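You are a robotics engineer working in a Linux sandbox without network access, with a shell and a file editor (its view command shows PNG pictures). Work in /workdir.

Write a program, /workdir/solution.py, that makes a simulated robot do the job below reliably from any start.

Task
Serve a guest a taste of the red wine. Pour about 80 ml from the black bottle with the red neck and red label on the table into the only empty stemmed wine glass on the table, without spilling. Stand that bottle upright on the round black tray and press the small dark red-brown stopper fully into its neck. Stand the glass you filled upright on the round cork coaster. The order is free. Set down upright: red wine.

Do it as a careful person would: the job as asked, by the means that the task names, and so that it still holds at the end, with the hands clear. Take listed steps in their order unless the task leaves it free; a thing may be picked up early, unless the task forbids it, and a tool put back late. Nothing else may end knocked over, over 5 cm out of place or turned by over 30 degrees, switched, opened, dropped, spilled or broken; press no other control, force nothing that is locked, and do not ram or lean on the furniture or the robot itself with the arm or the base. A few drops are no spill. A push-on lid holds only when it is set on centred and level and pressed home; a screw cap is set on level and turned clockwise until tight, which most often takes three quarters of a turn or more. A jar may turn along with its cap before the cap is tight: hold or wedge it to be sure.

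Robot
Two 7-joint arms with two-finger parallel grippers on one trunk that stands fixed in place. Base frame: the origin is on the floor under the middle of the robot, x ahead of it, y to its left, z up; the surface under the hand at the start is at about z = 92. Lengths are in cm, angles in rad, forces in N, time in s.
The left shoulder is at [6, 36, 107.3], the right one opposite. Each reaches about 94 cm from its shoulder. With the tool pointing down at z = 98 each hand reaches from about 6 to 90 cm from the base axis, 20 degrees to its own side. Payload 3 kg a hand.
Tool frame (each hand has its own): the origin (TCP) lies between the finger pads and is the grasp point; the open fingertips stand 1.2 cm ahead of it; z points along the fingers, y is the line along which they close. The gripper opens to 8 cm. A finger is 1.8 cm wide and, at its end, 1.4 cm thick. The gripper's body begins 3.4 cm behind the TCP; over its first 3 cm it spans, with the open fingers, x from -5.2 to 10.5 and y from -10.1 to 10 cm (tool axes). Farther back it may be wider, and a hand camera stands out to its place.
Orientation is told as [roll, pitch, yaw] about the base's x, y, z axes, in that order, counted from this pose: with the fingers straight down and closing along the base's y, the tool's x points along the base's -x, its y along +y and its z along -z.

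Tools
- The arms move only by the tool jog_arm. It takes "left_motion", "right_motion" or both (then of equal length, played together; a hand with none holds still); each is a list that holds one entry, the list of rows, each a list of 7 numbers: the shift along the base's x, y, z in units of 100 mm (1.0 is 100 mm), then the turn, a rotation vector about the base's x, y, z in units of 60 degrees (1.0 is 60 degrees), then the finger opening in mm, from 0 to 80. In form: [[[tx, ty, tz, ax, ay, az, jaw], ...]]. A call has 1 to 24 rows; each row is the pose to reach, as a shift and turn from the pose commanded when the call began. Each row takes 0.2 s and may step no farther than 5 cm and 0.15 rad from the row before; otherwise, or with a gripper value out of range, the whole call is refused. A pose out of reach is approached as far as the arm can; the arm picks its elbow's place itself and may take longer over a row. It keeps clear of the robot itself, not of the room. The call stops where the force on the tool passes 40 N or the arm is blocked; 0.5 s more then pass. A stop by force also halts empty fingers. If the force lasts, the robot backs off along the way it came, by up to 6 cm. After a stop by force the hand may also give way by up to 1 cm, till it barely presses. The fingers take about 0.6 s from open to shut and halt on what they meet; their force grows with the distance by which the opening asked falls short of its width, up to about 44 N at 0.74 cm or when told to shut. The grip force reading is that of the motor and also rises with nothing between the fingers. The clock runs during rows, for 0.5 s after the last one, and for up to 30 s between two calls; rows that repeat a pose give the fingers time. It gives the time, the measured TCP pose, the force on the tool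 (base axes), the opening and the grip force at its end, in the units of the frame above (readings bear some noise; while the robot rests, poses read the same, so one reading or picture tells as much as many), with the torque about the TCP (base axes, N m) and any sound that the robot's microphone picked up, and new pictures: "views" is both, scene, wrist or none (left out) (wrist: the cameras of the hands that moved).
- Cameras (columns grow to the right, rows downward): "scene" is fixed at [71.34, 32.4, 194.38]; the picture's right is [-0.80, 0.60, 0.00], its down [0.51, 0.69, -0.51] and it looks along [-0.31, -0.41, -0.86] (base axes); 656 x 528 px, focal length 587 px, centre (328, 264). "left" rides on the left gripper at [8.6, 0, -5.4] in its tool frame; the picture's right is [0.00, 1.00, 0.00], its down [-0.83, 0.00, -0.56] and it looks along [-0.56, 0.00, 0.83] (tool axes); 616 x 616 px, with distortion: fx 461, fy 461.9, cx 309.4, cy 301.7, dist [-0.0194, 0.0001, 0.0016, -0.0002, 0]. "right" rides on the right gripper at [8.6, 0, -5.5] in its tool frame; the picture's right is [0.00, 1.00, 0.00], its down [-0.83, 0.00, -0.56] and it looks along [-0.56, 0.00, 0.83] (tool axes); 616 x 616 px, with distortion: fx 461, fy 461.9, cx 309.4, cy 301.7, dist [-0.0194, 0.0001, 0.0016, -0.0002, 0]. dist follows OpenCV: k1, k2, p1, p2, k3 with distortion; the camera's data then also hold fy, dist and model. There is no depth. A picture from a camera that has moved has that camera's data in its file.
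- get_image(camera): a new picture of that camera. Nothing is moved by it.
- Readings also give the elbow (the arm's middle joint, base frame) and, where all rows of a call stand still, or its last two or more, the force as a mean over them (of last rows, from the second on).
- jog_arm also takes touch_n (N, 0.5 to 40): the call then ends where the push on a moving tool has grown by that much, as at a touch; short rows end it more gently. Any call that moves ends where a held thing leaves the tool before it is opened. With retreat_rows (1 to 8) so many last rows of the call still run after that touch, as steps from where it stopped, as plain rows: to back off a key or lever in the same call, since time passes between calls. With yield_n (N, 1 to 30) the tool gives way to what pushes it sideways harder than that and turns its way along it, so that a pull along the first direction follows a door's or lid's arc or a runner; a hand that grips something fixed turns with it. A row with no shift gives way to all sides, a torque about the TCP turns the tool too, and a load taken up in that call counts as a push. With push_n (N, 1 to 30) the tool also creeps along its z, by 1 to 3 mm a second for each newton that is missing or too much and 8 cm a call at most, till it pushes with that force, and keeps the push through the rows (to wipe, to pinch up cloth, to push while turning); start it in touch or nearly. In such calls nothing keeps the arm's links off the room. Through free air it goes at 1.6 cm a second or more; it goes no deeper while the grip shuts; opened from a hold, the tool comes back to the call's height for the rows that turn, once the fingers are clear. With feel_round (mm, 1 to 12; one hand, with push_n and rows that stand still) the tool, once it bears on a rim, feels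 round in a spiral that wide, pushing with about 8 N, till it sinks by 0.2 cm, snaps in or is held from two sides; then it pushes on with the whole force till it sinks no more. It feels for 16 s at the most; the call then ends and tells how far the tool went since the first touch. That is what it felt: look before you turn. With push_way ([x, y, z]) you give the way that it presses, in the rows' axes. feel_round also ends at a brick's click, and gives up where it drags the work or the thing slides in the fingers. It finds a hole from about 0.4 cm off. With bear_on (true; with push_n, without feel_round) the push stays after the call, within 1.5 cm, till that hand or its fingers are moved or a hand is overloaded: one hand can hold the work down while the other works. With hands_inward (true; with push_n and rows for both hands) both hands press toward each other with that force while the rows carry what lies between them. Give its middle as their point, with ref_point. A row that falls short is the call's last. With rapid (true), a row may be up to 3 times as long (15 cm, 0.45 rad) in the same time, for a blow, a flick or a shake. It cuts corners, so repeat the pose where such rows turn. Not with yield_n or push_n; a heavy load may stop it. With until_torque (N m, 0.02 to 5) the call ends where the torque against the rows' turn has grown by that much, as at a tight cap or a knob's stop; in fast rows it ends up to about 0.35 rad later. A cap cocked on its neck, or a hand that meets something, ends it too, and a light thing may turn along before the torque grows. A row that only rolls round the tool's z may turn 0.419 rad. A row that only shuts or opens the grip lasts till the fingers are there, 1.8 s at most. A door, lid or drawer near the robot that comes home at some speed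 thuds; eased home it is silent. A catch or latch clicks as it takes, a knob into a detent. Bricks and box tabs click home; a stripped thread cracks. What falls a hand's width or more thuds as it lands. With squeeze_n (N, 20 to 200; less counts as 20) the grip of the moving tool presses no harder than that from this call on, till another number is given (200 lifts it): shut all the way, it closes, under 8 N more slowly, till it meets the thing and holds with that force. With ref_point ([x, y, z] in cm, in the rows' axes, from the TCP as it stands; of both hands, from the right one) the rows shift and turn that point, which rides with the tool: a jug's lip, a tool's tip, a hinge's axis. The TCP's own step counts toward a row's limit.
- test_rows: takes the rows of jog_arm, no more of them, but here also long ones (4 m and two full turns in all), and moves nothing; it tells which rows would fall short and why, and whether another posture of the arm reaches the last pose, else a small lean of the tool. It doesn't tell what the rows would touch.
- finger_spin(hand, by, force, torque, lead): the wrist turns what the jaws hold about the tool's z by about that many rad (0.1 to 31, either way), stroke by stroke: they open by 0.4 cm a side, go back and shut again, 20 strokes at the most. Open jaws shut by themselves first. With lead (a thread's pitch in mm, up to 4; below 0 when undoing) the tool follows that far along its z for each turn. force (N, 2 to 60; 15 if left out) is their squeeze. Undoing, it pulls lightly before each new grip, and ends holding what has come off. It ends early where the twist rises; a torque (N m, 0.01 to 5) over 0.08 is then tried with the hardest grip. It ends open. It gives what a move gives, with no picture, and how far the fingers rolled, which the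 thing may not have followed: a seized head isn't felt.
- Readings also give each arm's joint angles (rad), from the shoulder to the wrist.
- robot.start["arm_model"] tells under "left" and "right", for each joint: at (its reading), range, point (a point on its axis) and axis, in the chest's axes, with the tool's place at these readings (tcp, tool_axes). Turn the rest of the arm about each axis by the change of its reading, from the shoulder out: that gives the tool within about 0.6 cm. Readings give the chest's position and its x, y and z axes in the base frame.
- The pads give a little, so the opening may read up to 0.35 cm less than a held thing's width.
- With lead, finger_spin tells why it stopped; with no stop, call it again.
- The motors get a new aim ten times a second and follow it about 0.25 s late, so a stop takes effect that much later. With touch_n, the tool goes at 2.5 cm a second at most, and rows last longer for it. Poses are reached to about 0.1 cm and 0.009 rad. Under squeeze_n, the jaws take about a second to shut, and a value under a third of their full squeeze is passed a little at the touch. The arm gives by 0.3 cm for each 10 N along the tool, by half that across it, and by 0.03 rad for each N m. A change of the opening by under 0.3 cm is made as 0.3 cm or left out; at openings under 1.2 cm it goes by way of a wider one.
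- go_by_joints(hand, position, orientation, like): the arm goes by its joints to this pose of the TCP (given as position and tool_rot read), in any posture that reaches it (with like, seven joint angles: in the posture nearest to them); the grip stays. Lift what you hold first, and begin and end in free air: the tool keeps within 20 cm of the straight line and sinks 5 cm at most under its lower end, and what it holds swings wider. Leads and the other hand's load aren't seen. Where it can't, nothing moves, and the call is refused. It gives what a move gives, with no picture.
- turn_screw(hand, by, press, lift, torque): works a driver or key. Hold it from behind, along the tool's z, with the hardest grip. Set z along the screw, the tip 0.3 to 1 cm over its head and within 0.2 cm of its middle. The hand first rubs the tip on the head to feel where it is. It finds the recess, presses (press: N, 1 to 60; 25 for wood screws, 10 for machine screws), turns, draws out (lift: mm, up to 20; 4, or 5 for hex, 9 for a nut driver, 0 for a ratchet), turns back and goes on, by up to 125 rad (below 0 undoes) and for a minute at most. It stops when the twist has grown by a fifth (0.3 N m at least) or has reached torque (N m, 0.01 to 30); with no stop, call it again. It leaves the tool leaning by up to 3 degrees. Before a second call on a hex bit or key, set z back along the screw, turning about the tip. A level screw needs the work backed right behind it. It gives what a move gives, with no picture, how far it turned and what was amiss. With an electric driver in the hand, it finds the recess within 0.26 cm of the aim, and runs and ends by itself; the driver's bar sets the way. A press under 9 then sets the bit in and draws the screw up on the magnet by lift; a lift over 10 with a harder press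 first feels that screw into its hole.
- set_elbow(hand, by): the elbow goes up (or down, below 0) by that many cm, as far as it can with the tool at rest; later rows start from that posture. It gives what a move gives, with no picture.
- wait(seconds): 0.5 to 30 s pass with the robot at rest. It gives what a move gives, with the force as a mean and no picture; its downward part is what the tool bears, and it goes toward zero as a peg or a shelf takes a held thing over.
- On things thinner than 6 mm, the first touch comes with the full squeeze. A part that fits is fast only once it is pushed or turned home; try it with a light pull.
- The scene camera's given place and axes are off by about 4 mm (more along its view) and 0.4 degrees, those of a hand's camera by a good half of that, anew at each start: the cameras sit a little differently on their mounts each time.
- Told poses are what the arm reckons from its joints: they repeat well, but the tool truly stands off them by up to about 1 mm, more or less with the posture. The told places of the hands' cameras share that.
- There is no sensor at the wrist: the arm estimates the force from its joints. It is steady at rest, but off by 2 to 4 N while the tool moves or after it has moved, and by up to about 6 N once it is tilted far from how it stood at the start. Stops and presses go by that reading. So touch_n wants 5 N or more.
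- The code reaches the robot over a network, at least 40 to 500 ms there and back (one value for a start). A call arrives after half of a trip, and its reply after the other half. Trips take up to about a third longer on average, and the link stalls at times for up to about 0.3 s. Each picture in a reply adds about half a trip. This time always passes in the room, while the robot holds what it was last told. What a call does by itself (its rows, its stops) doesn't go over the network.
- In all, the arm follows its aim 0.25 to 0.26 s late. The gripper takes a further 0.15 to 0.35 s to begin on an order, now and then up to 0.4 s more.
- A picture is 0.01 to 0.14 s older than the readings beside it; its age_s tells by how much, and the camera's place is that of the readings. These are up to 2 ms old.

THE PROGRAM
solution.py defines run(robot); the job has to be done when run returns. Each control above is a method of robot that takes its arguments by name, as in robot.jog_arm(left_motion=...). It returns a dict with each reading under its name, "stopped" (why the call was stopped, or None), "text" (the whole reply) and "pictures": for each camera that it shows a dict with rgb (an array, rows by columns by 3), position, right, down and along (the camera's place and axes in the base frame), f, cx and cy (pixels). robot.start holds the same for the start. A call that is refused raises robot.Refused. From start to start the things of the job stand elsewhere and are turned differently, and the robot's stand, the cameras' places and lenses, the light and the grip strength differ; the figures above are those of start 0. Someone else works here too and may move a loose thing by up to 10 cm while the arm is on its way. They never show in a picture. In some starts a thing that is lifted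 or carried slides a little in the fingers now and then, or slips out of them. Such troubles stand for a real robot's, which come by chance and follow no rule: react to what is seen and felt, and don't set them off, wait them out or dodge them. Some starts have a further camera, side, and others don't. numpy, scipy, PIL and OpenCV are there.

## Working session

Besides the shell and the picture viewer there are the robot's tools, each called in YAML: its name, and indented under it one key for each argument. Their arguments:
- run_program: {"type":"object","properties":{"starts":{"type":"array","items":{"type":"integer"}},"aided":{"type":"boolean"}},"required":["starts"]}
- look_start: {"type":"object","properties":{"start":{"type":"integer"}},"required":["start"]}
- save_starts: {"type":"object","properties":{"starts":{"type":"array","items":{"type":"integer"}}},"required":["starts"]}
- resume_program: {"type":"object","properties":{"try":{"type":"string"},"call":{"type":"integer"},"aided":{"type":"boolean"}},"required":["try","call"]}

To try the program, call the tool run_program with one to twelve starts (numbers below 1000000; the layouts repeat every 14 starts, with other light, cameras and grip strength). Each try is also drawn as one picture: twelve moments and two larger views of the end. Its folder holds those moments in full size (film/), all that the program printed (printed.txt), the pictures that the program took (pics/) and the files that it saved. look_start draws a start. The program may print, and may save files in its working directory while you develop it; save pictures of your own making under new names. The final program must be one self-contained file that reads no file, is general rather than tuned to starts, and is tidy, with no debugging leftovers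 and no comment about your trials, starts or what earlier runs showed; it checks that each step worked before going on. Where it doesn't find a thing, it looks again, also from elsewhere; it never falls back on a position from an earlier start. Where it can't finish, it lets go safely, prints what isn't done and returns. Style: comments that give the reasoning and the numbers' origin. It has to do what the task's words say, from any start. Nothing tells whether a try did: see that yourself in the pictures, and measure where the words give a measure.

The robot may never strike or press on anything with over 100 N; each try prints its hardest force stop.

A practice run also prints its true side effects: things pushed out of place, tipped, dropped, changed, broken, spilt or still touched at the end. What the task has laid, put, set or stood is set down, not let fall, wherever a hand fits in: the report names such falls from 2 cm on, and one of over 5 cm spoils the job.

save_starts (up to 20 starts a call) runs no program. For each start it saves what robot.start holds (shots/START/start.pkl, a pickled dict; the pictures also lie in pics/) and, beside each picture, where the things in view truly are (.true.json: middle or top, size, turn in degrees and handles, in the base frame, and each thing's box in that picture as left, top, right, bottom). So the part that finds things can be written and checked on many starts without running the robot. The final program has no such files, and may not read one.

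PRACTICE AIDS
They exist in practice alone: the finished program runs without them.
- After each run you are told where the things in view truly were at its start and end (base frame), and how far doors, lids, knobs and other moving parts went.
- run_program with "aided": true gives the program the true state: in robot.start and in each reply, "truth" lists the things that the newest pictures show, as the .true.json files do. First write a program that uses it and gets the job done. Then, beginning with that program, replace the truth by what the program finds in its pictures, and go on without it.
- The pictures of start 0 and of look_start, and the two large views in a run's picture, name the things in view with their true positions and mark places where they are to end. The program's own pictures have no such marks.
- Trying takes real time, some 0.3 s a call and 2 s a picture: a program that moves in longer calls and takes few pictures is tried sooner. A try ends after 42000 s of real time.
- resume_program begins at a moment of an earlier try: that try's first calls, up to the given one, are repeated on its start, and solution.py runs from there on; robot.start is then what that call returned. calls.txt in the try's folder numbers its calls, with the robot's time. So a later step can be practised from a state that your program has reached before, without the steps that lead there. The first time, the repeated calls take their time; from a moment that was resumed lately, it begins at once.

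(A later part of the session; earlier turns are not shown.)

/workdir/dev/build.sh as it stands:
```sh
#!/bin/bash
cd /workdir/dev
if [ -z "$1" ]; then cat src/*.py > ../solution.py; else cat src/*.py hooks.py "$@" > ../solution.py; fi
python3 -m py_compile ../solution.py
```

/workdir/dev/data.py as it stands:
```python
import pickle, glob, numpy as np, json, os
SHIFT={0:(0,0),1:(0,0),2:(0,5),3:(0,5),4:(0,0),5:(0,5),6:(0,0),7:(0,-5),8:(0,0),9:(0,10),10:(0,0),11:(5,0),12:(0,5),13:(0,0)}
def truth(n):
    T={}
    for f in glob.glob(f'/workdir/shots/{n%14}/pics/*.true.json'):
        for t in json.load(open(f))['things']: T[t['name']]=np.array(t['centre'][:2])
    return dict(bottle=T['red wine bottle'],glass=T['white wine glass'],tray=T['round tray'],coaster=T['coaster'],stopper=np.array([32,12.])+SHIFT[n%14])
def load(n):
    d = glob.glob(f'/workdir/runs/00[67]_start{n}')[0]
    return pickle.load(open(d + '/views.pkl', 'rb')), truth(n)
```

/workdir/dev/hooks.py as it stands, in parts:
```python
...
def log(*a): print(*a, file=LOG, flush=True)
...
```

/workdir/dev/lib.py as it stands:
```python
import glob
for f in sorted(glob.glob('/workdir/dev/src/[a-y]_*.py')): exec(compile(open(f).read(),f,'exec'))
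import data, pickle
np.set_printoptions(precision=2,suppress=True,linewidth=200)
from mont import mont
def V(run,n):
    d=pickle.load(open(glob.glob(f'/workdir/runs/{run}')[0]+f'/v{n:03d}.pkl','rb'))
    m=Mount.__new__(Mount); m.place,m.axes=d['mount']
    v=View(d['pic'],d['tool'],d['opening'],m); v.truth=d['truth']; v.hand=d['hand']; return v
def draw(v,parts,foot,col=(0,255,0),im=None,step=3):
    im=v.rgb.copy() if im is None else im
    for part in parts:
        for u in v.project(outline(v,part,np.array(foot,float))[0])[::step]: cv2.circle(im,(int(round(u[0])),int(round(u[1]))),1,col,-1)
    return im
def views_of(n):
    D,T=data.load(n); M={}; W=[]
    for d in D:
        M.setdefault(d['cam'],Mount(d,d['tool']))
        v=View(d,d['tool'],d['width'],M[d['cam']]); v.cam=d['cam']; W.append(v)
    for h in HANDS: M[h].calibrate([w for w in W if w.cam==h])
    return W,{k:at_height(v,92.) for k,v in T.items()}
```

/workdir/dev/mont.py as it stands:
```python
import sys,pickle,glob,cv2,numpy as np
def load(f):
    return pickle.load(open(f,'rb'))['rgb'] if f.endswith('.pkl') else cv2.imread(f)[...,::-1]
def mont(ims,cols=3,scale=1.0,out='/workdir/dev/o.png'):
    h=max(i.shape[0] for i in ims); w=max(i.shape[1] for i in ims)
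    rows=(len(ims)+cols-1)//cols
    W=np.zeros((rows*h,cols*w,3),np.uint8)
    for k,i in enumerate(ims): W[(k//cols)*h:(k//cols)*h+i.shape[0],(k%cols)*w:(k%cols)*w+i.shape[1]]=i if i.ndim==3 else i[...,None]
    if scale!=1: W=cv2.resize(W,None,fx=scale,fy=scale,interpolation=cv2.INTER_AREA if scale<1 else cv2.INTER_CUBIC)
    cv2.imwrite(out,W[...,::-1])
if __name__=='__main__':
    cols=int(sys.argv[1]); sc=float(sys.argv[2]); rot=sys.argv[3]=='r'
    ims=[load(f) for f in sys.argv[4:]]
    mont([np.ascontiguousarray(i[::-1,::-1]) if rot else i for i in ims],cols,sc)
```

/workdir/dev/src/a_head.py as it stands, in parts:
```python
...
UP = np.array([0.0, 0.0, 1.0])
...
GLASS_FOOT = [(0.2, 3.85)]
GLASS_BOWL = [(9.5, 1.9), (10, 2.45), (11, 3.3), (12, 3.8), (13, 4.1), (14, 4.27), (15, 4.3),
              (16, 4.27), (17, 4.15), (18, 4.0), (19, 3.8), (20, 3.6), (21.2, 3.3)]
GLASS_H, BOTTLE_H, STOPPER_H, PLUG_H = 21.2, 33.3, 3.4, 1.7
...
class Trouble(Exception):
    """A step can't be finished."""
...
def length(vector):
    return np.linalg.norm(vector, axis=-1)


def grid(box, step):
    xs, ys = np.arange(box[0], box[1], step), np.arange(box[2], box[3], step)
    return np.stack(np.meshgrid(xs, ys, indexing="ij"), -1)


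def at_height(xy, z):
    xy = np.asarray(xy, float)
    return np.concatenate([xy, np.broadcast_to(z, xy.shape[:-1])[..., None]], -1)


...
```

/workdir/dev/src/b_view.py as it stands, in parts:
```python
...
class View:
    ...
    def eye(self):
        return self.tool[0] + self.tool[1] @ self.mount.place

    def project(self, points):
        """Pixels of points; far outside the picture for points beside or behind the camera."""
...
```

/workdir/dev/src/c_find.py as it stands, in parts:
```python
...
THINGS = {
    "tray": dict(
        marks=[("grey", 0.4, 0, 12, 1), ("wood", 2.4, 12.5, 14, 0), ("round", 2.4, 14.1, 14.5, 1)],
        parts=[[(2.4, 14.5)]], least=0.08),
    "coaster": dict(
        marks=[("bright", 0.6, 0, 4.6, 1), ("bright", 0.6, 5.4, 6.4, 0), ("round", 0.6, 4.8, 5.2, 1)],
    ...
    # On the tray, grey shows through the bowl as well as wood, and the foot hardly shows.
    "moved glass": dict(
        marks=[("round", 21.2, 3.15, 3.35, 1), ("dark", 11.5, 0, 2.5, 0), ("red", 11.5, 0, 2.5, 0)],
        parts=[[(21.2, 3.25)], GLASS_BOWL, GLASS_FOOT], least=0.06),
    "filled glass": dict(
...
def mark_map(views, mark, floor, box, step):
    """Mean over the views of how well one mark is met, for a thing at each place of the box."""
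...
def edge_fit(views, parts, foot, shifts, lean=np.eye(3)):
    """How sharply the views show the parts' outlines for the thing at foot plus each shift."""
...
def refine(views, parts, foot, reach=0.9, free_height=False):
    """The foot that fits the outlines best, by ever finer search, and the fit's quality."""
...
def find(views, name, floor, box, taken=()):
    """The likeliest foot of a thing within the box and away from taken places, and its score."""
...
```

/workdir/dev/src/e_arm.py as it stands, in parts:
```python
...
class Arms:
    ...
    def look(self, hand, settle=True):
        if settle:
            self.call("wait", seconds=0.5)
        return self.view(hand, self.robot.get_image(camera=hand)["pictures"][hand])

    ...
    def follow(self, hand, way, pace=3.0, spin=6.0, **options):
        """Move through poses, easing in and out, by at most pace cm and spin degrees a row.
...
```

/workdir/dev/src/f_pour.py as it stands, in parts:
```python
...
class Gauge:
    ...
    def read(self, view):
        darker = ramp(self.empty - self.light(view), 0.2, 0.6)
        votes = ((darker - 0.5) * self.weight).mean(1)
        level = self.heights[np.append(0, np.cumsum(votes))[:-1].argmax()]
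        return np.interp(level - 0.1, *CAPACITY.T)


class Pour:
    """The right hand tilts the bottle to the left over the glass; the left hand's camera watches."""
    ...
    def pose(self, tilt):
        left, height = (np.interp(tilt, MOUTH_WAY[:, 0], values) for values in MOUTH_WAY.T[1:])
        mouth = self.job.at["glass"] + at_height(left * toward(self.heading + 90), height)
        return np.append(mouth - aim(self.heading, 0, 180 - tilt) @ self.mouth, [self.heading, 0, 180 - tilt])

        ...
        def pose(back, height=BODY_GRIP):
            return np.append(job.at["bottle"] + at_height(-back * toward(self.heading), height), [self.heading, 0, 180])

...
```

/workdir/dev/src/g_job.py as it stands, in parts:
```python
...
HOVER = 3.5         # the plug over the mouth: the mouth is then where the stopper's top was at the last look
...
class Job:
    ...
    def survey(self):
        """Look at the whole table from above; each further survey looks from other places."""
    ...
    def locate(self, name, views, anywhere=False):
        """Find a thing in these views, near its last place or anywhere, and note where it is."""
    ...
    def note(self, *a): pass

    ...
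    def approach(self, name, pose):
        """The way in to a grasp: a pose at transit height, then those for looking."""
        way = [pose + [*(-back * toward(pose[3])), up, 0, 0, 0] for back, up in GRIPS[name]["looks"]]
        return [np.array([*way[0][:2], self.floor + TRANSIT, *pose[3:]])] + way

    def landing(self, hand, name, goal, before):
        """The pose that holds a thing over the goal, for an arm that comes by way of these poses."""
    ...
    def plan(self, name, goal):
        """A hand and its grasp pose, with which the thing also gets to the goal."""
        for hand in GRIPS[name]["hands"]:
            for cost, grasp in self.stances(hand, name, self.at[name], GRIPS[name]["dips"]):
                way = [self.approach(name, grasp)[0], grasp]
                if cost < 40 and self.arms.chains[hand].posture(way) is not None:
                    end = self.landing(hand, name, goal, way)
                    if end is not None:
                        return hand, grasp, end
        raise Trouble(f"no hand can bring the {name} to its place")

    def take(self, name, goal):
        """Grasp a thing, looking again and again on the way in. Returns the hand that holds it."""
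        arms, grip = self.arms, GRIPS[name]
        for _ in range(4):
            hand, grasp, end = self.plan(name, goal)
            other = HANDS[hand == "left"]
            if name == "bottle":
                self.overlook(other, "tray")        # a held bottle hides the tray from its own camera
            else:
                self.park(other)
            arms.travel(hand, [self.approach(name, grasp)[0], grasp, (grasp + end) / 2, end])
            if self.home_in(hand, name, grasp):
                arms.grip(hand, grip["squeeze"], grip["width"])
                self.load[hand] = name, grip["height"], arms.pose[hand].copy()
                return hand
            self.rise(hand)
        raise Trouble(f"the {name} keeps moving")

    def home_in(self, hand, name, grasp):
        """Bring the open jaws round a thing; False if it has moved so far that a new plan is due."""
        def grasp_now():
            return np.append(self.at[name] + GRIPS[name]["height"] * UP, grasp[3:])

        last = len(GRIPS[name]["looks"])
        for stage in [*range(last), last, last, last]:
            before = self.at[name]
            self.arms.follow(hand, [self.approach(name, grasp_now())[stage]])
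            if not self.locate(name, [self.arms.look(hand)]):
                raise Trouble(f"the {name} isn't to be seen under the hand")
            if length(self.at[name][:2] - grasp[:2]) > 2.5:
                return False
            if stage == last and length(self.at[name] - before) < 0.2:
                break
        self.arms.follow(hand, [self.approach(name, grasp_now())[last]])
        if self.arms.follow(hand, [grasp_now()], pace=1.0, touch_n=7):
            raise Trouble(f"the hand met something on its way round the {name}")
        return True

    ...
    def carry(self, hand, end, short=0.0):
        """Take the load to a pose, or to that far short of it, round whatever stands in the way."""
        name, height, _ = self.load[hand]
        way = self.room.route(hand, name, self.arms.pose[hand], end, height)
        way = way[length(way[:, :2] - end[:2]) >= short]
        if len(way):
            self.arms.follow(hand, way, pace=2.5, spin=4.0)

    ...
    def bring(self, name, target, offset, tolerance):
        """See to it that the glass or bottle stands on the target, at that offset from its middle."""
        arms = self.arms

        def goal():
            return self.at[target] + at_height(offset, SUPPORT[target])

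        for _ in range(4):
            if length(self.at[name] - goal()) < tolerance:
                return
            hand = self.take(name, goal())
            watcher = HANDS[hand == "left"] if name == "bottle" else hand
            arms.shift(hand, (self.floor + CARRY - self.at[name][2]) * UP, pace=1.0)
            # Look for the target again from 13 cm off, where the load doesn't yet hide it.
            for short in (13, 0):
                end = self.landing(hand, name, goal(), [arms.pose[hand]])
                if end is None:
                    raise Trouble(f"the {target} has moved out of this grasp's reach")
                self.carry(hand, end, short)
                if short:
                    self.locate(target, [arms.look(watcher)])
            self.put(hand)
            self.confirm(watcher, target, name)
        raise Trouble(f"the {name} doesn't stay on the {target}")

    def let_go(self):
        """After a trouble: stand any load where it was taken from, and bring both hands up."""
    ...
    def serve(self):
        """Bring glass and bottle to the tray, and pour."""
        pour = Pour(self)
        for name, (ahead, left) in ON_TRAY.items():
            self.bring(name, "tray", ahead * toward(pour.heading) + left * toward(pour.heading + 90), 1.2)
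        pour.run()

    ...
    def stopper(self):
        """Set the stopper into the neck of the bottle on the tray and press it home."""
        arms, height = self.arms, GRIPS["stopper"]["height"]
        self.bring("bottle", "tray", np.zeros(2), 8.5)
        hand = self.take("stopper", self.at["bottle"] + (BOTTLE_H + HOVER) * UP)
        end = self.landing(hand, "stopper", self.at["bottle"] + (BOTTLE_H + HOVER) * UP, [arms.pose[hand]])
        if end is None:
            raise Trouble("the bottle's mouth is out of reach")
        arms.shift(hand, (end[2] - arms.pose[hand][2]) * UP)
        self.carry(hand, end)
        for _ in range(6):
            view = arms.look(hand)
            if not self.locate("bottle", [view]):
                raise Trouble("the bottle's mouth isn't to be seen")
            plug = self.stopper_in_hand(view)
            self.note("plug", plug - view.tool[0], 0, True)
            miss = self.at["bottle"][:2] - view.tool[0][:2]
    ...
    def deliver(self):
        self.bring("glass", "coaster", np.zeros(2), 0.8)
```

```bash
cd /workdir/runs; for s in 0 4; do echo == $s; tail -n +7 012_start$s/log.txt | cut -c1-190; done; echo; grep -A3 "swing. l.*90\.\? *0" 012_start1/log.txt | cut -c1-170 | head -20; grep "   v" 012_start1/log.txt 012_start7/log.txt | cut -c1-130 | head -50
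```

```text
== 0
   v006 tray [50.26  2.33 92.  ] score 0.483  err [-0.04  0.13  0.  ] 0.0
   v006 coaster [ 27.38 -27.84  92.  ] score 0.147  err [-0.12 -0.14  0.  ] 0.0
   v006 stopper [31.87 12.15 92.  ] score 0.207 
   v006 bottle [71.39 -7.93 92.  ] score 0.049  err [-0.21  0.07  0.  ] 0.0
   v006 glass [73.23  3.71 92.  ] score 0.020  err [-0.07  0.11  0.  ] 0.0
floor 92.0 [array([ 8.42,  0.17, -5.78]), array([ 8.23, -0.13, -5.  ])]
STEP serve
  34.9 swing2 l ok [ 73.23   3.71 138.   -40.67  35.   180.  ] q[-0.4  0.3  1.   1.4 -0.   0.6 -3.4] like[-0.4  0.3  1.   1.4 -0.   0.6 -3.4]
  35.7 jog_ l [ 73.2    3.72 138.01] q[-0.4  0.3  1.   1.4 -0.   0.6 -3.4] F[ 1.  0. -1.] w8.0    
   v007 glass [73.22  3.77 92.  ] score 0.084  err [-0.08  0.17  0.  ] 0.0
  39.1 jog_ l [ 73.26   3.72 126.47] q[-0.5  0.3  1.1  1.7 -0.1  0.3 -3.4] F[-1.  0.  2.] w8.0    
   v008 glass [73.19  3.75 92.  ] score 0.083  err [-0.11  0.15  0.  ] 0.0
  42.5 jog_ l [ 73.18   3.69 116.97] q[-0.5  0.4  1.   1.9 -0.3  0.1 -3.3] F[0. 0. 1.] w8.0    
   v009 glass [73.06  3.72 92.  ] score 0.087  err [-0.24  0.12  0.  ] 0.0
  45.1 jog_ l [ 73.09   3.75 116.97] q[-0.5  0.4  1.   1.9 -0.3  0.1 -3.3] F[0. 0. 0.] w8.0    
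  47.7 jog_ l [ 73.06   3.74 112.5 ] q[-0.4  0.5  0.9  1.9 -0.3  0.  -3.3] F[-1.  0.  1.] w8.0 {'touch_n': 7}   
  49.6 jog_ l [ 73.04   3.74 112.54] q[-0.4  0.5  0.9  1.9 -0.3  0.  -3.3] F[-0.  0.  0.] w7.32 {'squeeze_n': 25}   
  51.4 jog_ l [ 73.08   3.74 116.42] q[-0.5  0.4  1.   1.9 -0.3  0.1 -3.3] F[-0.  1. -1.] w7.32    
  53.2 jog_ l [ 65.94   7.92 116.56] q[-1.   0.2  1.4  2.2 -0.2 -0.  -3.1] F[ 1.  0. -2.] w7.32    
   v010 tray [50.06  2.38 92.  ] score 0.033 NOT FOUND err [-0.24  0.18  0.  ] 0.0
TROUBLE the tray has moved out of this grasp's reach
== 4
   v006 tray [51.98 13.57 92.  ] score 0.450  err [-0.12 -0.03  0.  ] 0.0
   v006 coaster [ 32.8  -25.33  92.  ] score 0.371  err [-0.   -0.03  0.  ] 0.0
   v006 stopper [31.94 11.87 92.  ] score 0.260 
   v006 bottle [ 75.57 -29.92  92.  ] score 0.041  err [-0.13  0.08  0.  ] 0.0
   v006 glass [ 65.9  -11.96  92.  ] score 0.026  err [-0.2  -0.06  0.  ] 0.0
floor 92.0 [array([ 8.83, -0.13, -5.74]), array([ 8.66, -0.05, -5.92])]
STEP serve
  34.7 swing2 l ok [ 65.9  -11.96 138.   -23.69  45.   180.  ] q[ 0.6  0.4  0.2  1.1 -0.4  1.  -2.7] like[ 0.5  0.4  0.2  1.1 -0.4  1.  -2.7]
  35.6 jog_ l [ 65.88 -11.94 138.03] q[ 0.6  0.4  0.2  1.1 -0.4  1.  -2.7] F[-4.  0. -1.] w8.01    
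   v007 glass [ 66.   -11.96  92.  ] score 0.074  err [-0.1  -0.06  0.  ] 0.0
  39.2 jog_ l [ 65.98 -11.94 126.48] q[ 0.5  0.3  0.2  1.5 -0.4  0.6 -2.6] F[-3.  0.  0.] w8.01    
   v008 glass [ 65.95 -12.03  92.  ] score 0.077  err [-0.15 -0.13  0.  ] 0.0
  42.8 jog_ l [ 65.95 -12.05 116.97] q[ 0.5  0.3  0.2  1.7 -0.5  0.4 -2.5] F[-2.  1. -0.] w8.01    
   v009 glass [ 65.9  -12.03  92.  ] score 0.063  err [-0.2  -0.13  0.  ] 0.0
  45.5 jog_ l [ 65.94 -12.05 116.98] q[ 0.5  0.3  0.2  1.7 -0.5  0.4 -2.5] F[-2.  1. -0.] w8.01    
  48.2 jog_ l [ 65.86 -12.05 112.55] q[ 0.6  0.4  0.1  1.7 -0.6  0.4 -2.4] F[-3.  1. -2.] w8.01 {'touch_n': 7}   
  49.8 jog_ l [ 65.87 -12.03 112.54] q[ 0.6  0.4  0.1  1.7 -0.6  0.4 -2.4] F[-3.  1. -1.] w7.37 {'squeeze_n': 25}   
  51.7 jog_ l [ 65.95 -12.   116.51] q[ 0.5  0.3  0.2  1.7 -0.6  0.4 -2.5] F[-1.  2. -2.] w7.37    
  55.2 jog_ l [ 55.94   8.05 116.47] q[ 0.4 -0.2  0.1  2.4 -0.7  0.3 -2.3] F[-2.  0. -3.] w7.37    
   v010 tray [51.88 13.47 92.  ] score 0.187  err [-0.22 -0.13  0.  ] 0.0
  59.4 jog_ l [ 52.13  21.08 116.56] q[ 0.4 -0.5 -0.1  2.6 -0.7  0.3 -2.3] F[-3. -1. -3.] w7.35    
  62.8 jog_ l [ 52.14  21.22 112.95] q[ 0.3 -0.5 -0.1  2.7 -0.8  0.2 -2.2] F[-2.  1. -3.] w7.37 {'touch_n': 5} stopped in row 13 (left hand): the force on the tool changed by as much as was 
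  65.2 jog_ l [ 52.17  21.16 112.95] q[ 0.3 -0.5 -0.   2.7 -0.8  0.2 -2.2] F[-3. -0. -4.] w8.01    
  66.0 jog_ l [ 52.1   21.21 112.95] q[ 0.3 -0.5 -0.1  2.7 -0.8  0.2 -2.3] F[-3.  0. -4.] w8.01    
  68.5 jog_ l [ 52.16  21.21 138.04] q[ 0.6 -0.6 -0.1  2.1 -0.4  0.9 -2.6] F[-1.  1. -3.] w8.01    
  72.0 swing2 l ok [ 41.22  26.71 138.     0.    90.    51.16] q[ 0.2 -0.5  0.   1.7  0.   1.9 -0.6] like[ 0.3 -0.5  0.   1.7  0.   1.9 -0.6]
   v011 tray [52.24 13.64 92.  ] score 0.425  err [0.14 0.04 0.  ] 0.0
   v011 glass [49.1  23.84 92.4 ] score 0.110  err [-3.2   2.64  0.  ] 0.0
  77.7 swing2 l ok [ 49.1   23.84 138.    -0.76  60.   180.  ] q[ 0.3 -0.6  0.   2.  -0.2  1.2 -2.8] like[ 0.3 -0.6  0.   2.  -0.1  1.2 -2.8]
  78.5 jog_ l [ 49.15  23.87 138.02] q[ 0.3 -0.6  0.   2.  -0.2  1.2 -2.8] F[-3.  2. -2.] w8.01    
   v012 glass [52.33 21.16 92.4 ] score 0.149  err [ 0.03 -0.04  0.  ] 0.0
  81.4 swing2 l ok [ 52.33  21.16 138.    -2.76  60.   180.  ] q[ 0.3 -0.4  0.   1.9 -0.1  1.2 -2.8] like[ 0.3 -0.4  0.   1.9 -0.1  1.2 -2.8]
  82.2 jog_ l [ 52.32  21.23 138.04] q[ 0.3 -0.4  0.   1.9 -0.1  1.2 -2.8] F[-1.  0.  0.] w8.01    
   v013 glass [52.26 21.13 92.4 ] score 0.150  err [-0.04 -0.07  0.  ] 0.0
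  85.8 jog_ l [ 52.24  21.11 126.83] q[ 0.3 -0.5  0.   2.3 -0.2  0.9 -2.8] F[-2.  1. -1.] w8.01    
   v014 glass [52.08 21.24 92.4 ] score 0.137  err [-0.22  0.04  0.  ] 0.0
  89.3 jog_ l [ 52.11  21.22 117.35] q[ 0.3 -0.5  0.   2.5 -0.2  0.7 -2.7] F[-3. -2. -1.] w8.01    
   v015 glass [52.01 21.14 92.4 ] score 0.126  err [-0.29 -0.06  0.  ] 0.0
  92.0 jog_ l [ 51.98  21.19 117.39] q[ 0.3 -0.5  0.   2.5 -0.2  0.7 -2.7] F[-2. -2. -1.] w8.01    
  94.6 jog_ l [ 51.97  21.17 112.94] q[ 0.3 -0.5  0.   2.6 -0.2  0.5 -2.7] F[-0.  1.  1.] w8.01 {'touch_n': 7}   
  96.5 jog_ l [ 52.01  21.09 112.95] q[ 0.3 -0.5  0.   2.6 -0.2  0.5 -2.7] F[-1.  2.  3.] w7.37 {'squeeze_n': 25}   
  98.7 jog_ l [ 52.07  21.17 116.43] q[ 0.3 -0.5  0.   2.5 -0.2  0.6 -2.7] F[-1. -1. -2.] w6.84  stopped in row 6 (left hand): the held thing left the tool; the commanded pose is now the mea
TROUBLE the left hand lost its hold

012_start1/log.txt:   v006 tray [53.2   8.01 92.  ] score 0.418  err [-0.    0.01  0.  ] 0.0
012_start1/log.txt:   v006 coaster [ 32.29 -33.8   92.  ] score 0.220  err [-0.51 -0.1   0.  ] 0.0
012_start1/log.txt:   v006 stopper [31.81 11.87 92.  ] score 0.192 
012_start1/log.txt:   v006 bottle [ 69.12 -14.32  92.  ] score 0.047  err [-0.18  0.08  0.  ] 0.0
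012_start1/log.txt:   v006 glass [75.52 21.65 92.  ] score 0.012  err [-0.18  0.05  0.  ] 0.0
012_start1/log.txt:   v007 glass [75.48 21.51 92.  ] score 0.044  err [-0.22 -0.09  0.  ] 0.0
012_start1/log.txt:   v008 glass [75.52 21.5  92.  ] score 0.060  err [-0.18 -0.1   0.  ] 0.0
012_start1/log.txt:   v009 glass [75.58 21.4  92.  ] score 0.052  err [-0.12 -0.2   0.  ] 0.0
012_start1/log.txt:   v010 tray [52.94  7.9  92.  ] score 0.038 NOT FOUND err [-0.26 -0.1   0.  ] 0.0
012_start1/log.txt:   v011 tray [53.31  7.87 92.  ] score 0.393  err [ 0.01 -0.13  0.  ] 0.0
012_start1/log.txt:   v011 glass [51.07 18.57 92.4 ] score 0.115  err [-3.13  2.77  0.  ] 0.0
012_start1/log.txt:   v012 glass [53.94 16.01 92.4 ] score 0.189  err [-0.26  0.21  0.  ] 0.0
012_start1/log.txt:   v013 glass [53.81 16.   92.4 ] score 0.144  err [-0.39  0.2   0.  ] 0.0
012_start1/log.txt:   v014 glass [54.03 15.85 92.4 ] score 0.149  err [-0.17  0.05  0.  ] 0.0
012_start1/log.txt:   v015 glass [53.88 15.93 92.4 ] score 0.115  err [-0.32  0.13  0.  ] 0.0
012_start1/log.txt:   v016 tray [53.    7.97 92.  ] score 0.286  err [-0.3  -0.03  0.  ] 0.0
012_start1/log.txt:   v017 tray [53.25  7.83 92.  ] score 0.401  err [-0.05 -0.17  0.  ] 0.0
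012_start1/log.txt:   v017 glass [51.01 18.3  92.4 ] score 0.115  err [-3.09  2.8   0.  ] 0.0
012_start1/log.txt:   v018 glass [53.98 15.54 92.4 ] score 0.169  err [-0.12  0.04  0.  ] 0.0
012_start1/log.txt:   v019 glass [54.   15.57 92.4 ] score 0.162  err [-0.1   0.07  0.  ] 0.0
012_start1/log.txt:   v020 glass [54.01 15.52 92.4 ] score 0.140  err [-0.09  0.02  0.  ] 0.0
012_start1/log.txt:   v021 glass [53.83 15.62 92.4 ] score 0.113  err [-0.27  0.12  0.  ] 0.0
012_start1/log.txt:   v022 glass [53.8  15.56 92.4 ] score 0.114  err [-0.3   0.06  0.  ] 0.0
012_start1/log.txt:   v023 tray [53.01  7.93 92.  ] score 0.296  err [-0.19 -0.07  0.  ] 0.0
012_start1/log.txt:   v024 tray [53.27  7.91 92.  ] score 0.399  err [-0.03 -0.09  0.  ] 0.0
012_start1/log.txt:   v024 glass [51.02 18.41 92.4 ] score 0.112  err [-3.08  2.71  0.  ] 0.0
012_start1/log.txt:   v025 glass [53.92 15.78 92.4 ] score 0.180  err [-0.18  0.08  0.  ] 0.0
012_start1/log.txt:   v026 glass [53.96 15.72 92.4 ] score 0.140  err [-0.14  0.02  0.  ] 0.0
012_start1/log.txt:   v027 glass [53.82 15.8  92.4 ] score 0.138  err [-0.28  0.1   0.  ] 0.0
012_start1/log.txt:   v028 glass [53.74 15.66 92.4 ] score 0.117  err [-0.36 -0.04  0.  ] 0.0
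012_start1/log.txt:   v029 tray [53.    7.92 92.  ] score 0.291  err [-0.3  -0.08  0.  ] 0.0
012_start1/log.txt:   v030 tray [53.29  7.88 92.  ] score 0.396  err [-0.01 -0.12  0.  ] 0.0
012_start1/log.txt:   v030 glass [50.96 18.39 92.4 ] score 0.113  err [-3.24  2.89  0.  ] 0.0
012_start7/log.txt:   v006 tray [61.43  7.66 92.  ] score 0.443  err [-0.17 -0.04  0.  ] 0.0
012_start7/log.txt:   v006 coaster [ 37.15 -27.69  92.  ] score 0.380  err [ 0.05 -0.09  0.  ] 0.0
012_start7/log.txt:   v006 stopper [31.85  6.98 92.  ] score 0.254 
012_start7/log.txt:   v006 bottle [ 86.   -34.16  92.  ] score 0.047  err [-0.1   0.14  0.  ] 0.0
012_start7/log.txt:   v006 glass [ 63.73 -18.63  92.  ] score 0.021  err [-0.17 -0.03  0.  ] 0.0
012_start7/log.txt:   v007 glass [ 63.72 -18.62  92.  ] score 0.059  err [-0.18 -0.02  0.  ] 0.0
012_start7/log.txt:   v008 glass [ 63.73 -18.66  92.  ] score 0.061  err [-0.17 -0.06  0.  ] 0.0
012_start7/log.txt:   v009 glass [ 63.68 -18.63  92.  ] score 0.047  err [-0.22 -0.03  0.  ] 0.0
012_start7/log.txt:   v010 tray [61.43  7.64 92.  ] score 0.230  err [-0.17 -0.06  0.  ] 0.0
012_start7/log.txt:   v011 tray [61.53  7.52 92.  ] score 0.392  err [-0.07 -0.18  0.  ] 0.0
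012_start7/log.txt:   v011 glass [59.42 17.76 92.4 ] score 0.085  err [-3.68  2.56  0.  ] 0.0
012_start7/log.txt:   v012 glass [62.95 15.44 92.4 ] score 0.161  err [-0.15  0.24  0.  ] 0.0
012_start7/log.txt:   v013 glass [62.75 15.29 92.4 ] score 0.173  err [-0.35  0.09  0.  ] 0.0
012_start7/log.txt:   v014 glass [62.8  15.31 92.4 ] score 0.141  err [-0.3   0.11  0.  ] 0.0
012_start7/log.txt:   v015 glass [62.72 15.19 92.4 ] score 0.113  err [-0.38 -0.01  0.  ] 0.0
012_start7/log.txt:   v016 tray [61.34  7.64 92.  ] score 0.284  err [-0.26 -0.06  0.  ] 0.0
012_start7/log.txt:   v017 tray [61.51  7.53 92.  ] score 0.392  err [-0.09 -0.17  0.  ] 0.0
```

```bash
cd /workdir/dev; cat > t14.py <<'EOF'
from lib import *
ims=[]
for run,n in (('012_start4',11),('012_start7',11),('012_start1',11)):
    v=V(run,n); T=v.truth['glass'][:3]; x,y=T[:2]
    box=(x-13,x+13,y-13,y+13)
    u=v.project(T+[0,0,12]).astype(int)
    c=lambda im: cv2.resize(im[max(u[1]-130,0):u[1]+130,max(u[0]-130,0):u[0]+130],(400,400),interpolation=cv2.INTER_CUBIC)
    ims.append(c(np.clip(v.rgb*1.5,0,255).astype(np.uint8))); ims.append(c(draw(v,THINGS['glass']['parts'],T)))
    for m in THINGS['moved glass']['marks'][:1]:
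        s=mark_map([v],m,T[2],box,0.12); c0=np.array(s.shape)//2
        print(m,s.max(),s[c0[0]-3:c0[0]+4,c0[1]-3:c0[1]+4].max())
        ims.append(cv2.resize((s/s.max()*255).astype(np.uint8),(400,400)))
    G=grid((-6,6,-6,6),0.15); f=edge_fit([v],THINGS['glass']['parts'],T,at_height(G.reshape(-1,2),0.)).reshape(G.shape[:2]); ims.append(cv2.resize((f/f.max()*255).astype(np.uint8),(400,400)))
    print(T,refine([v],THINGS['glass']['parts'],T), [refine([v],[p],T) for p in THINGS['glass']['parts']])
    print('  false',refine([v],THINGS['glass']['parts'],T+[-3.2,2.7,0]), [refine([v],[p],T+[-3.2,2.7,0],0.3) for p in THINGS['glass']['parts']])
mont(ims,4,0.8)
EOF
python3 t14.py
```

```text
('round', 21.2, 3.15, 3.35, 1) 0.52167743 0.3094715
[52.3 21.2 92.4] (array([52.58, 21.16, 92.4 ]), np.float64(0.29438930791710866)) [(array([52.66, 21.3 , 92.4 ]), np.float64(0.2542666372916906)), (array([52.6 , 21.12, 92.4 ]), np.float64(0.4589546891110268)), (array([52.24, 21.52, 92.4 ]), np.float64(0.11182474061678048))]
  false (array([49.1 , 23.84, 92.4 ]), np.float64(0.25567852538324204)) [(array([49.08, 23.82, 92.4 ]), np.float64(0.3251407906495235)), (array([49.2 , 23.79, 92.4 ]), np.float64(0.23437894226290526)), (array([49.48, 23.8 , 92.4 ]), np.float64(0.17396472944285563))]
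('round', 21.2, 3.15, 3.35, 1) 0.42809632 0.2704729
[63.1 15.2 92.4] (array([63.27, 15.03, 92.4 ]), np.float64(0.2854437999370437)) [(array([63.29, 15.03, 92.4 ]), np.float64(0.24616362852080415)), (array([63.29, 15.01, 92.4 ]), np.float64(0.40491217211582775)), (array([62.91, 15.07, 92.4 ]), np.float64(0.15513260275245358))]
  false (array([59.43, 17.75, 92.4 ]), np.float64(0.24287704492414322)) [(array([59.52, 17.79, 92.4 ]), np.float64(0.3186875941246178)), (array([59.89, 18.27, 92.4 ]), np.float64(0.21508847912293547)), (array([59.96, 17.9 , 92.4 ]), np.float64(0.1657797871596976))]
('round', 21.2, 3.15, 3.35, 1) 0.5359254 0.3023616
[54.2 15.8 92.4] (array([54.43, 15.79, 92.4 ]), np.float64(0.27440987010885115)) [(array([54.42, 15.8 , 92.4 ]), np.float64(0.26219506103332657)), (array([54.37, 15.65, 92.4 ]), np.float64(0.4063403762823799)), (array([53.16, 16.94, 92.4 ]), np.float64(0.16934380901643487))]
  false (array([51.06, 18.56, 92.4 ]), np.float64(0.2599302624676196)) [(array([51.04, 18.58, 92.4 ]), np.float64(0.3649945168574262)), (array([51.22, 18.26, 92.4 ]), np.float64(0.2140541380637676)), (array([51.33, 18.2 , 92.4 ]), np.float64(0.15444045390095926))]
```

View /workdir/dev/o.png

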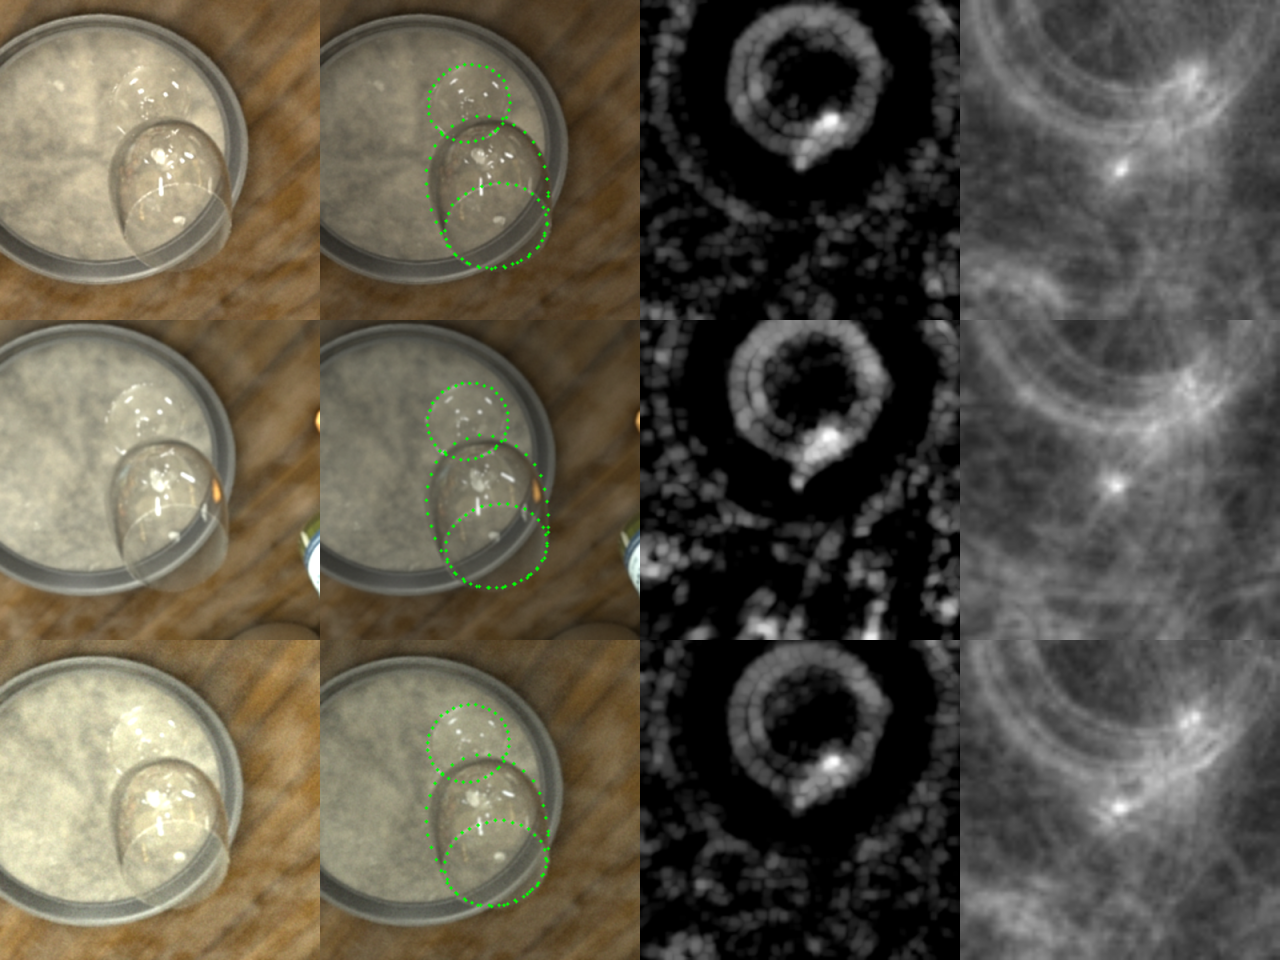

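```bash
cd /workdir/dev; cat > t13.py <<'EOF'
from lib import *
import time,os,sys
from multiprocessing import Pool
VAR={'a':dict(marks=[("round", 21.2, 3.15, 3.35, 1), ("round", 14, 4.15, 4.55, 1), ("dark", 11.5, 0, 2.5, 0), ("red", 11.5, 0, 2.5, 0)],parts=[[(21.2, 3.25)], GLASS_BOWL, GLASS_FOOT]),
     'b':dict(marks=[("round", 21.2, 3.15, 3.35, 1), ("round", 13, 3.9, 4.3, 1), ("dark", 11.5, 0, 2.5, 0), ("red", 11.5, 0, 2.5, 0)],parts=[[(21.2, 3.25)], GLASS_BOWL]),
     'c':dict(marks=[("round", 21.2, 3.15, 3.35, 1), ("round", 15, 4.2, 4.6, 1), ("dark", 11.5, 0, 2.5, 0), ("red", 11.5, 0, 2.5, 0)],parts=[[(21.2, 3.25)], GLASS_BOWL])}
THINGS.update(VAR)
def one(a):
    run,n=a; v=V(run,n); T=v.truth['glass']; o=f'{run} {n} obl {length(v.eye[:2]-T[:2]):4.1f} z{v.eye[2]:.0f} '
    if T[2]>93: return None
    x,y=T[:2]+[0.37,-0.22]
    for k in VAR:
        f,s=find([v],k,T[2],(x-13,x+13,y-13,y+13))
        sc=np.prod([mark_map([v],m,T[2],(x-13,x+13,y-13,y+13),0.1) for m in THINGS[k]['marks']],0); d=length(grid((x-13,x+13,y-13,y+13),0.1)-T[:2])
        o+=f' | {length(f-T[:3]):4.2f} {s:.3f} r{sc[d<0.7].max()/sc[d>1.5].max():4.1f}'
    return o
J=[('010_start0',n) for n in (7,9,12,13,16)]+[('010_start9',n) for n in (7,9,12)]+[(f'012_start{s}',n) for s in (1,4,7,9,11) for n in (7,9,11,12,15)]
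with Pool(2) as p:
    for o in p.map(one,J):
        if o: print(o)
EOF
python3 t13.py
```

```text
010_start0 7 obl  0.1 z148  | 0.16 0.162 r 3.6 | 0.16 0.170 r 3.3 | 0.16 0.139 r 3.1
010_start0 9 obl  0.1 z127  | 0.18 0.050 r 2.2 | 1.31 0.015 r 1.4 | 0.24 0.106 r 3.9
010_start0 12 obl 14.0 z148  | 0.17 0.065 r 2.7 | 0.19 0.079 r 2.8 | 0.19 0.079 r 2.2
010_start0 13 obl  3.2 z147  | 0.27 0.099 r 2.3 | 0.23 0.094 r 1.8 | 0.24 0.102 r 2.1
010_start0 16 obl  4.3 z127  | 0.27 0.043 r 2.9 | 0.27 0.053 r 3.8 | 0.27 0.043 r 1.6
010_start9 7 obl  2.0 z148  | 0.04 0.181 r 4.8 | 0.02 0.207 r 5.5 | 0.02 0.174 r 4.9
010_start9 9 obl  2.0 z127  | 0.11 0.079 r 3.4 | 0.40 0.031 r 2.6 | 0.10 0.106 r 3.3
010_start9 12 obl 14.9 z148  | 0.06 0.054 r 2.0 | 0.06 0.071 r 2.7 | 0.06 0.070 r 1.8
012_start1 7 obl  0.3 z149  | 0.24 0.097 r 2.3 | 0.23 0.112 r 2.7 | 0.24 0.090 r 2.0
012_start1 9 obl  0.3 z128  | 0.24 0.078 r 2.6 | 0.28 0.040 r 1.6 | 0.24 0.144 r 5.1
012_start1 11 obl 20.6 z144  | 0.23 0.028 r 1.7 | 0.21 0.043 r 2.2 | 0.22 0.035 r 1.5
012_start1 12 obl  2.8 z148  | 0.33 0.108 r 2.8 | 0.33 0.108 r 2.3 | 0.33 0.104 r 2.4
012_start1 15 obl  4.3 z127  | 0.35 0.033 r 3.1 | 0.35 0.038 r 4.0 | 0.35 0.035 r 2.3
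012_start4 7 obl  2.0 z148  | 0.11 0.125 r 2.9 | 0.14 0.142 r 3.4 | 0.14 0.115 r 2.3
012_start4 9 obl  2.1 z127  | 0.24 0.068 r 2.5 | 0.39 0.028 r 2.0 | 0.25 0.079 r 2.7
012_start4 11 obl 20.8 z144  | 0.27 0.038 r 2.0 | 0.29 0.047 r 2.5 | 0.29 0.046 r 1.5
012_start4 12 obl  3.2 z147  | 0.05 0.080 r 2.1 | 0.04 0.077 r 1.8 | 0.04 0.093 r 2.2
012_start4 15 obl  4.6 z127  | 0.30 0.035 r 2.6 | 0.30 0.039 r 3.1 | 0.31 0.042 r 2.3
012_start7 7 obl  1.9 z148  | 0.19 0.139 r 3.6 | 0.19 0.158 r 4.3 | 0.19 0.134 r 3.4
012_start7 9 obl  2.0 z127  | 0.22 0.056 r 1.6 | 0.26 0.041 r 1.9 | 0.23 0.078 r 2.1
012_start7 11 obl 21.5 z144  | 0.24 0.028 r 1.5 | 0.25 0.032 r 2.0 | 0.26 0.036 r 1.7
012_start7 12 obl  2.3 z147  | 0.27 0.087 r 2.0 | 0.14 0.087 r 1.8 | 0.14 0.091 r 1.9
012_start7 15 obl  4.3 z127  | 0.38 0.034 r 3.0 | 0.38 0.034 r 3.4 | 0.36 0.030 r 2.4
012_start9 7 obl  2.0 z148  | 0.06 0.174 r 4.7 | 0.06 0.192 r 5.5 | 0.07 0.164 r 4.5
012_start9 9 obl  1.9 z127  | 0.12 0.075 r 3.1 | 0.40 0.034 r 2.6 | 0.13 0.107 r 3.4
012_start9 11 obl 21.2 z144  | 0.21 0.037 r 1.8 | 0.21 0.049 r 2.1 | 0.21 0.047 r 1.5
012_start9 12 obl  2.7 z147  | 0.10 0.075 r 1.9 | 0.10 0.071 r 1.8 | 0.10 0.079 r 2.0
012_start9 15 obl  4.2 z126  | 0.30 0.036 r 3.1 | 0.30 0.041 r 3.8 | 0.31 0.042 r 2.9
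012_start11 7 obl  0.5 z148  | 0.17 0.109 r 3.6 | 0.18 0.135 r 4.6 | 0.18 0.090 r 3.4
012_start11 9 obl  0.4 z127  | 0.08 0.097 r 4.9 | 0.08 0.042 r 2.0 | 0.30 0.154 r 7.4
012_start11 11 obl 21.3 z143  | 0.26 0.023 r 1.1 | 0.27 0.032 r 1.7 | 0.27 0.030 r 1.1
012_start11 12 obl  2.6 z147  | 0.24 0.072 r 1.9 | 0.25 0.062 r 1.6 | 0.24 0.075 r 2.1
012_start11 15 obl  4.6 z127  | 0.26 0.035 r 3.1 | 0.26 0.036 r 3.5 | 0.26 0.036 r 3.0
```

```bash
cd /workdir/dev; python3 - <<'EOF'
p='src/c_find.py'; s=open(p).read()
s=s.replace('''marks=[("round", 21.2, 3.15, 3.35, 1), ("dark", 11.5, 0, 2.5, 0), ("red", 11.5, 0, 2.5, 0)],
        parts=[[(21.2, 3.25)], GLASS_BOWL, GLASS_FOOT], least=0.06),''','''marks=[("round", 21.2, 3.15, 3.35, 1), ("round", 14, 4.15, 4.55, 1), ("dark", 11.5, 0, 2.5, 0), ("red", 11.5, 0, 2.5, 0)],
        parts=[[(21.2, 3.25)], GLASS_BOWL, GLASS_FOOT], least=0.014),''')
open(p,'w').write(s)
p='src/g_job.py'; s=open(p).read()
s=s.replace('''Returns the hand that holds it."""''','''

        Returns the hand that holds it and the pose that would hold it over the goal.
        """''').replace('on the way in. \n','on the way in.\n')
s=s.replace("                return hand\n","                return hand, end\n")
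s=s.replace('''            hand = self.take(name, goal())''','''            hand, end = self.take(name, goal())''')
s=s.replace('''            # Look for the target again from 13 cm off, where the load doesn't yet hide it.
            for short in (13, 0):
                end = self.landing(hand, name, goal(), [arms.pose[hand]])
                if end is None:
                    raise Trouble(f"the {target} has moved out of this grasp's reach")
                self.carry(hand, end, short)
                if short:
                    self.locate(target, [arms.look(watcher)])
''','''            # Look for the target again from 13 cm off, where the load doesn't yet hide it, and over it.
            for short in (13, 0, 0, 0):
                end[:2] = goal()[:2]
                self.carry(hand, end, short)
                self.locate(target, [arms.look(watcher)])
                if short == 0 and length(goal()[:2] - end[:2]) < 0.5:
                    break
''')
s=s.replace('''        hand = self.take("stopper", self.at["bottle"] + (BOTTLE_H + HOVER) * UP)
        end = self.landing(hand, "stopper", self.at["bottle"] + (BOTTLE_H + HOVER) * UP, [arms.pose[hand]])
        if end is None:
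            raise Trouble("the bottle's mouth is out of reach")
''','''        hand, end = self.take("stopper", self.at["bottle"] + (BOTTLE_H + HOVER) * UP)
''')
s=s.replace('''            self.arms.follow(hand, [self.approach(name, grasp_now())[stage]])
''','''            pose = self.approach(name, grasp_now())[stage]
            if length(pose[:3] - self.arms.pose[hand][:3]) > 0.1:
                self.arms.follow(hand, [pose])
''')
s=s.replace('''        self.arms.follow(hand, [self.approach(name, grasp_now())[last]])
        if self.arms.follow(hand, [grasp_now()], pace=1.0, touch_n=7):''','''        if self.arms.follow(hand, [self.approach(name, grasp_now())[last], grasp_now()], pace=1.0, touch_n=7):''')
open(p,'w').write(s)
EOF
cat > z2.py <<'EOF'
def dry(self, gauge): self.job.note('dry', np.array([gauge.read(self.arms.look('left'))]), gauge.weight.mean(), True); self.job.served = True
Pour.flow = dry
def run(robot):
    j = Job(robot); j.served = False
    for k in range(3):
        try:
            j.survey(); log('floor', j.floor, [m.place for m in j.arms.mounts.values()])
            if not j.served: log('STEP serve'); j.serve()
            if not j.corked: log('STEP stopper'); j.stopper()
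            log('STEP deliver'); j.deliver()
            print('DONE', j.arms.readings['clock']); return
        except Trouble as t:
            print('TROUBLE', round(j.arms.readings['clock']), t); log('TROUBLE', t)
            if not isinstance(t, Slipped): return
            j.let_go()
        except Exception:
            import traceback; log(traceback.format_exc()); print(traceback.format_exc()[-600:]); return
EOF
./build.sh z2.py
```

```text
(no output)
```

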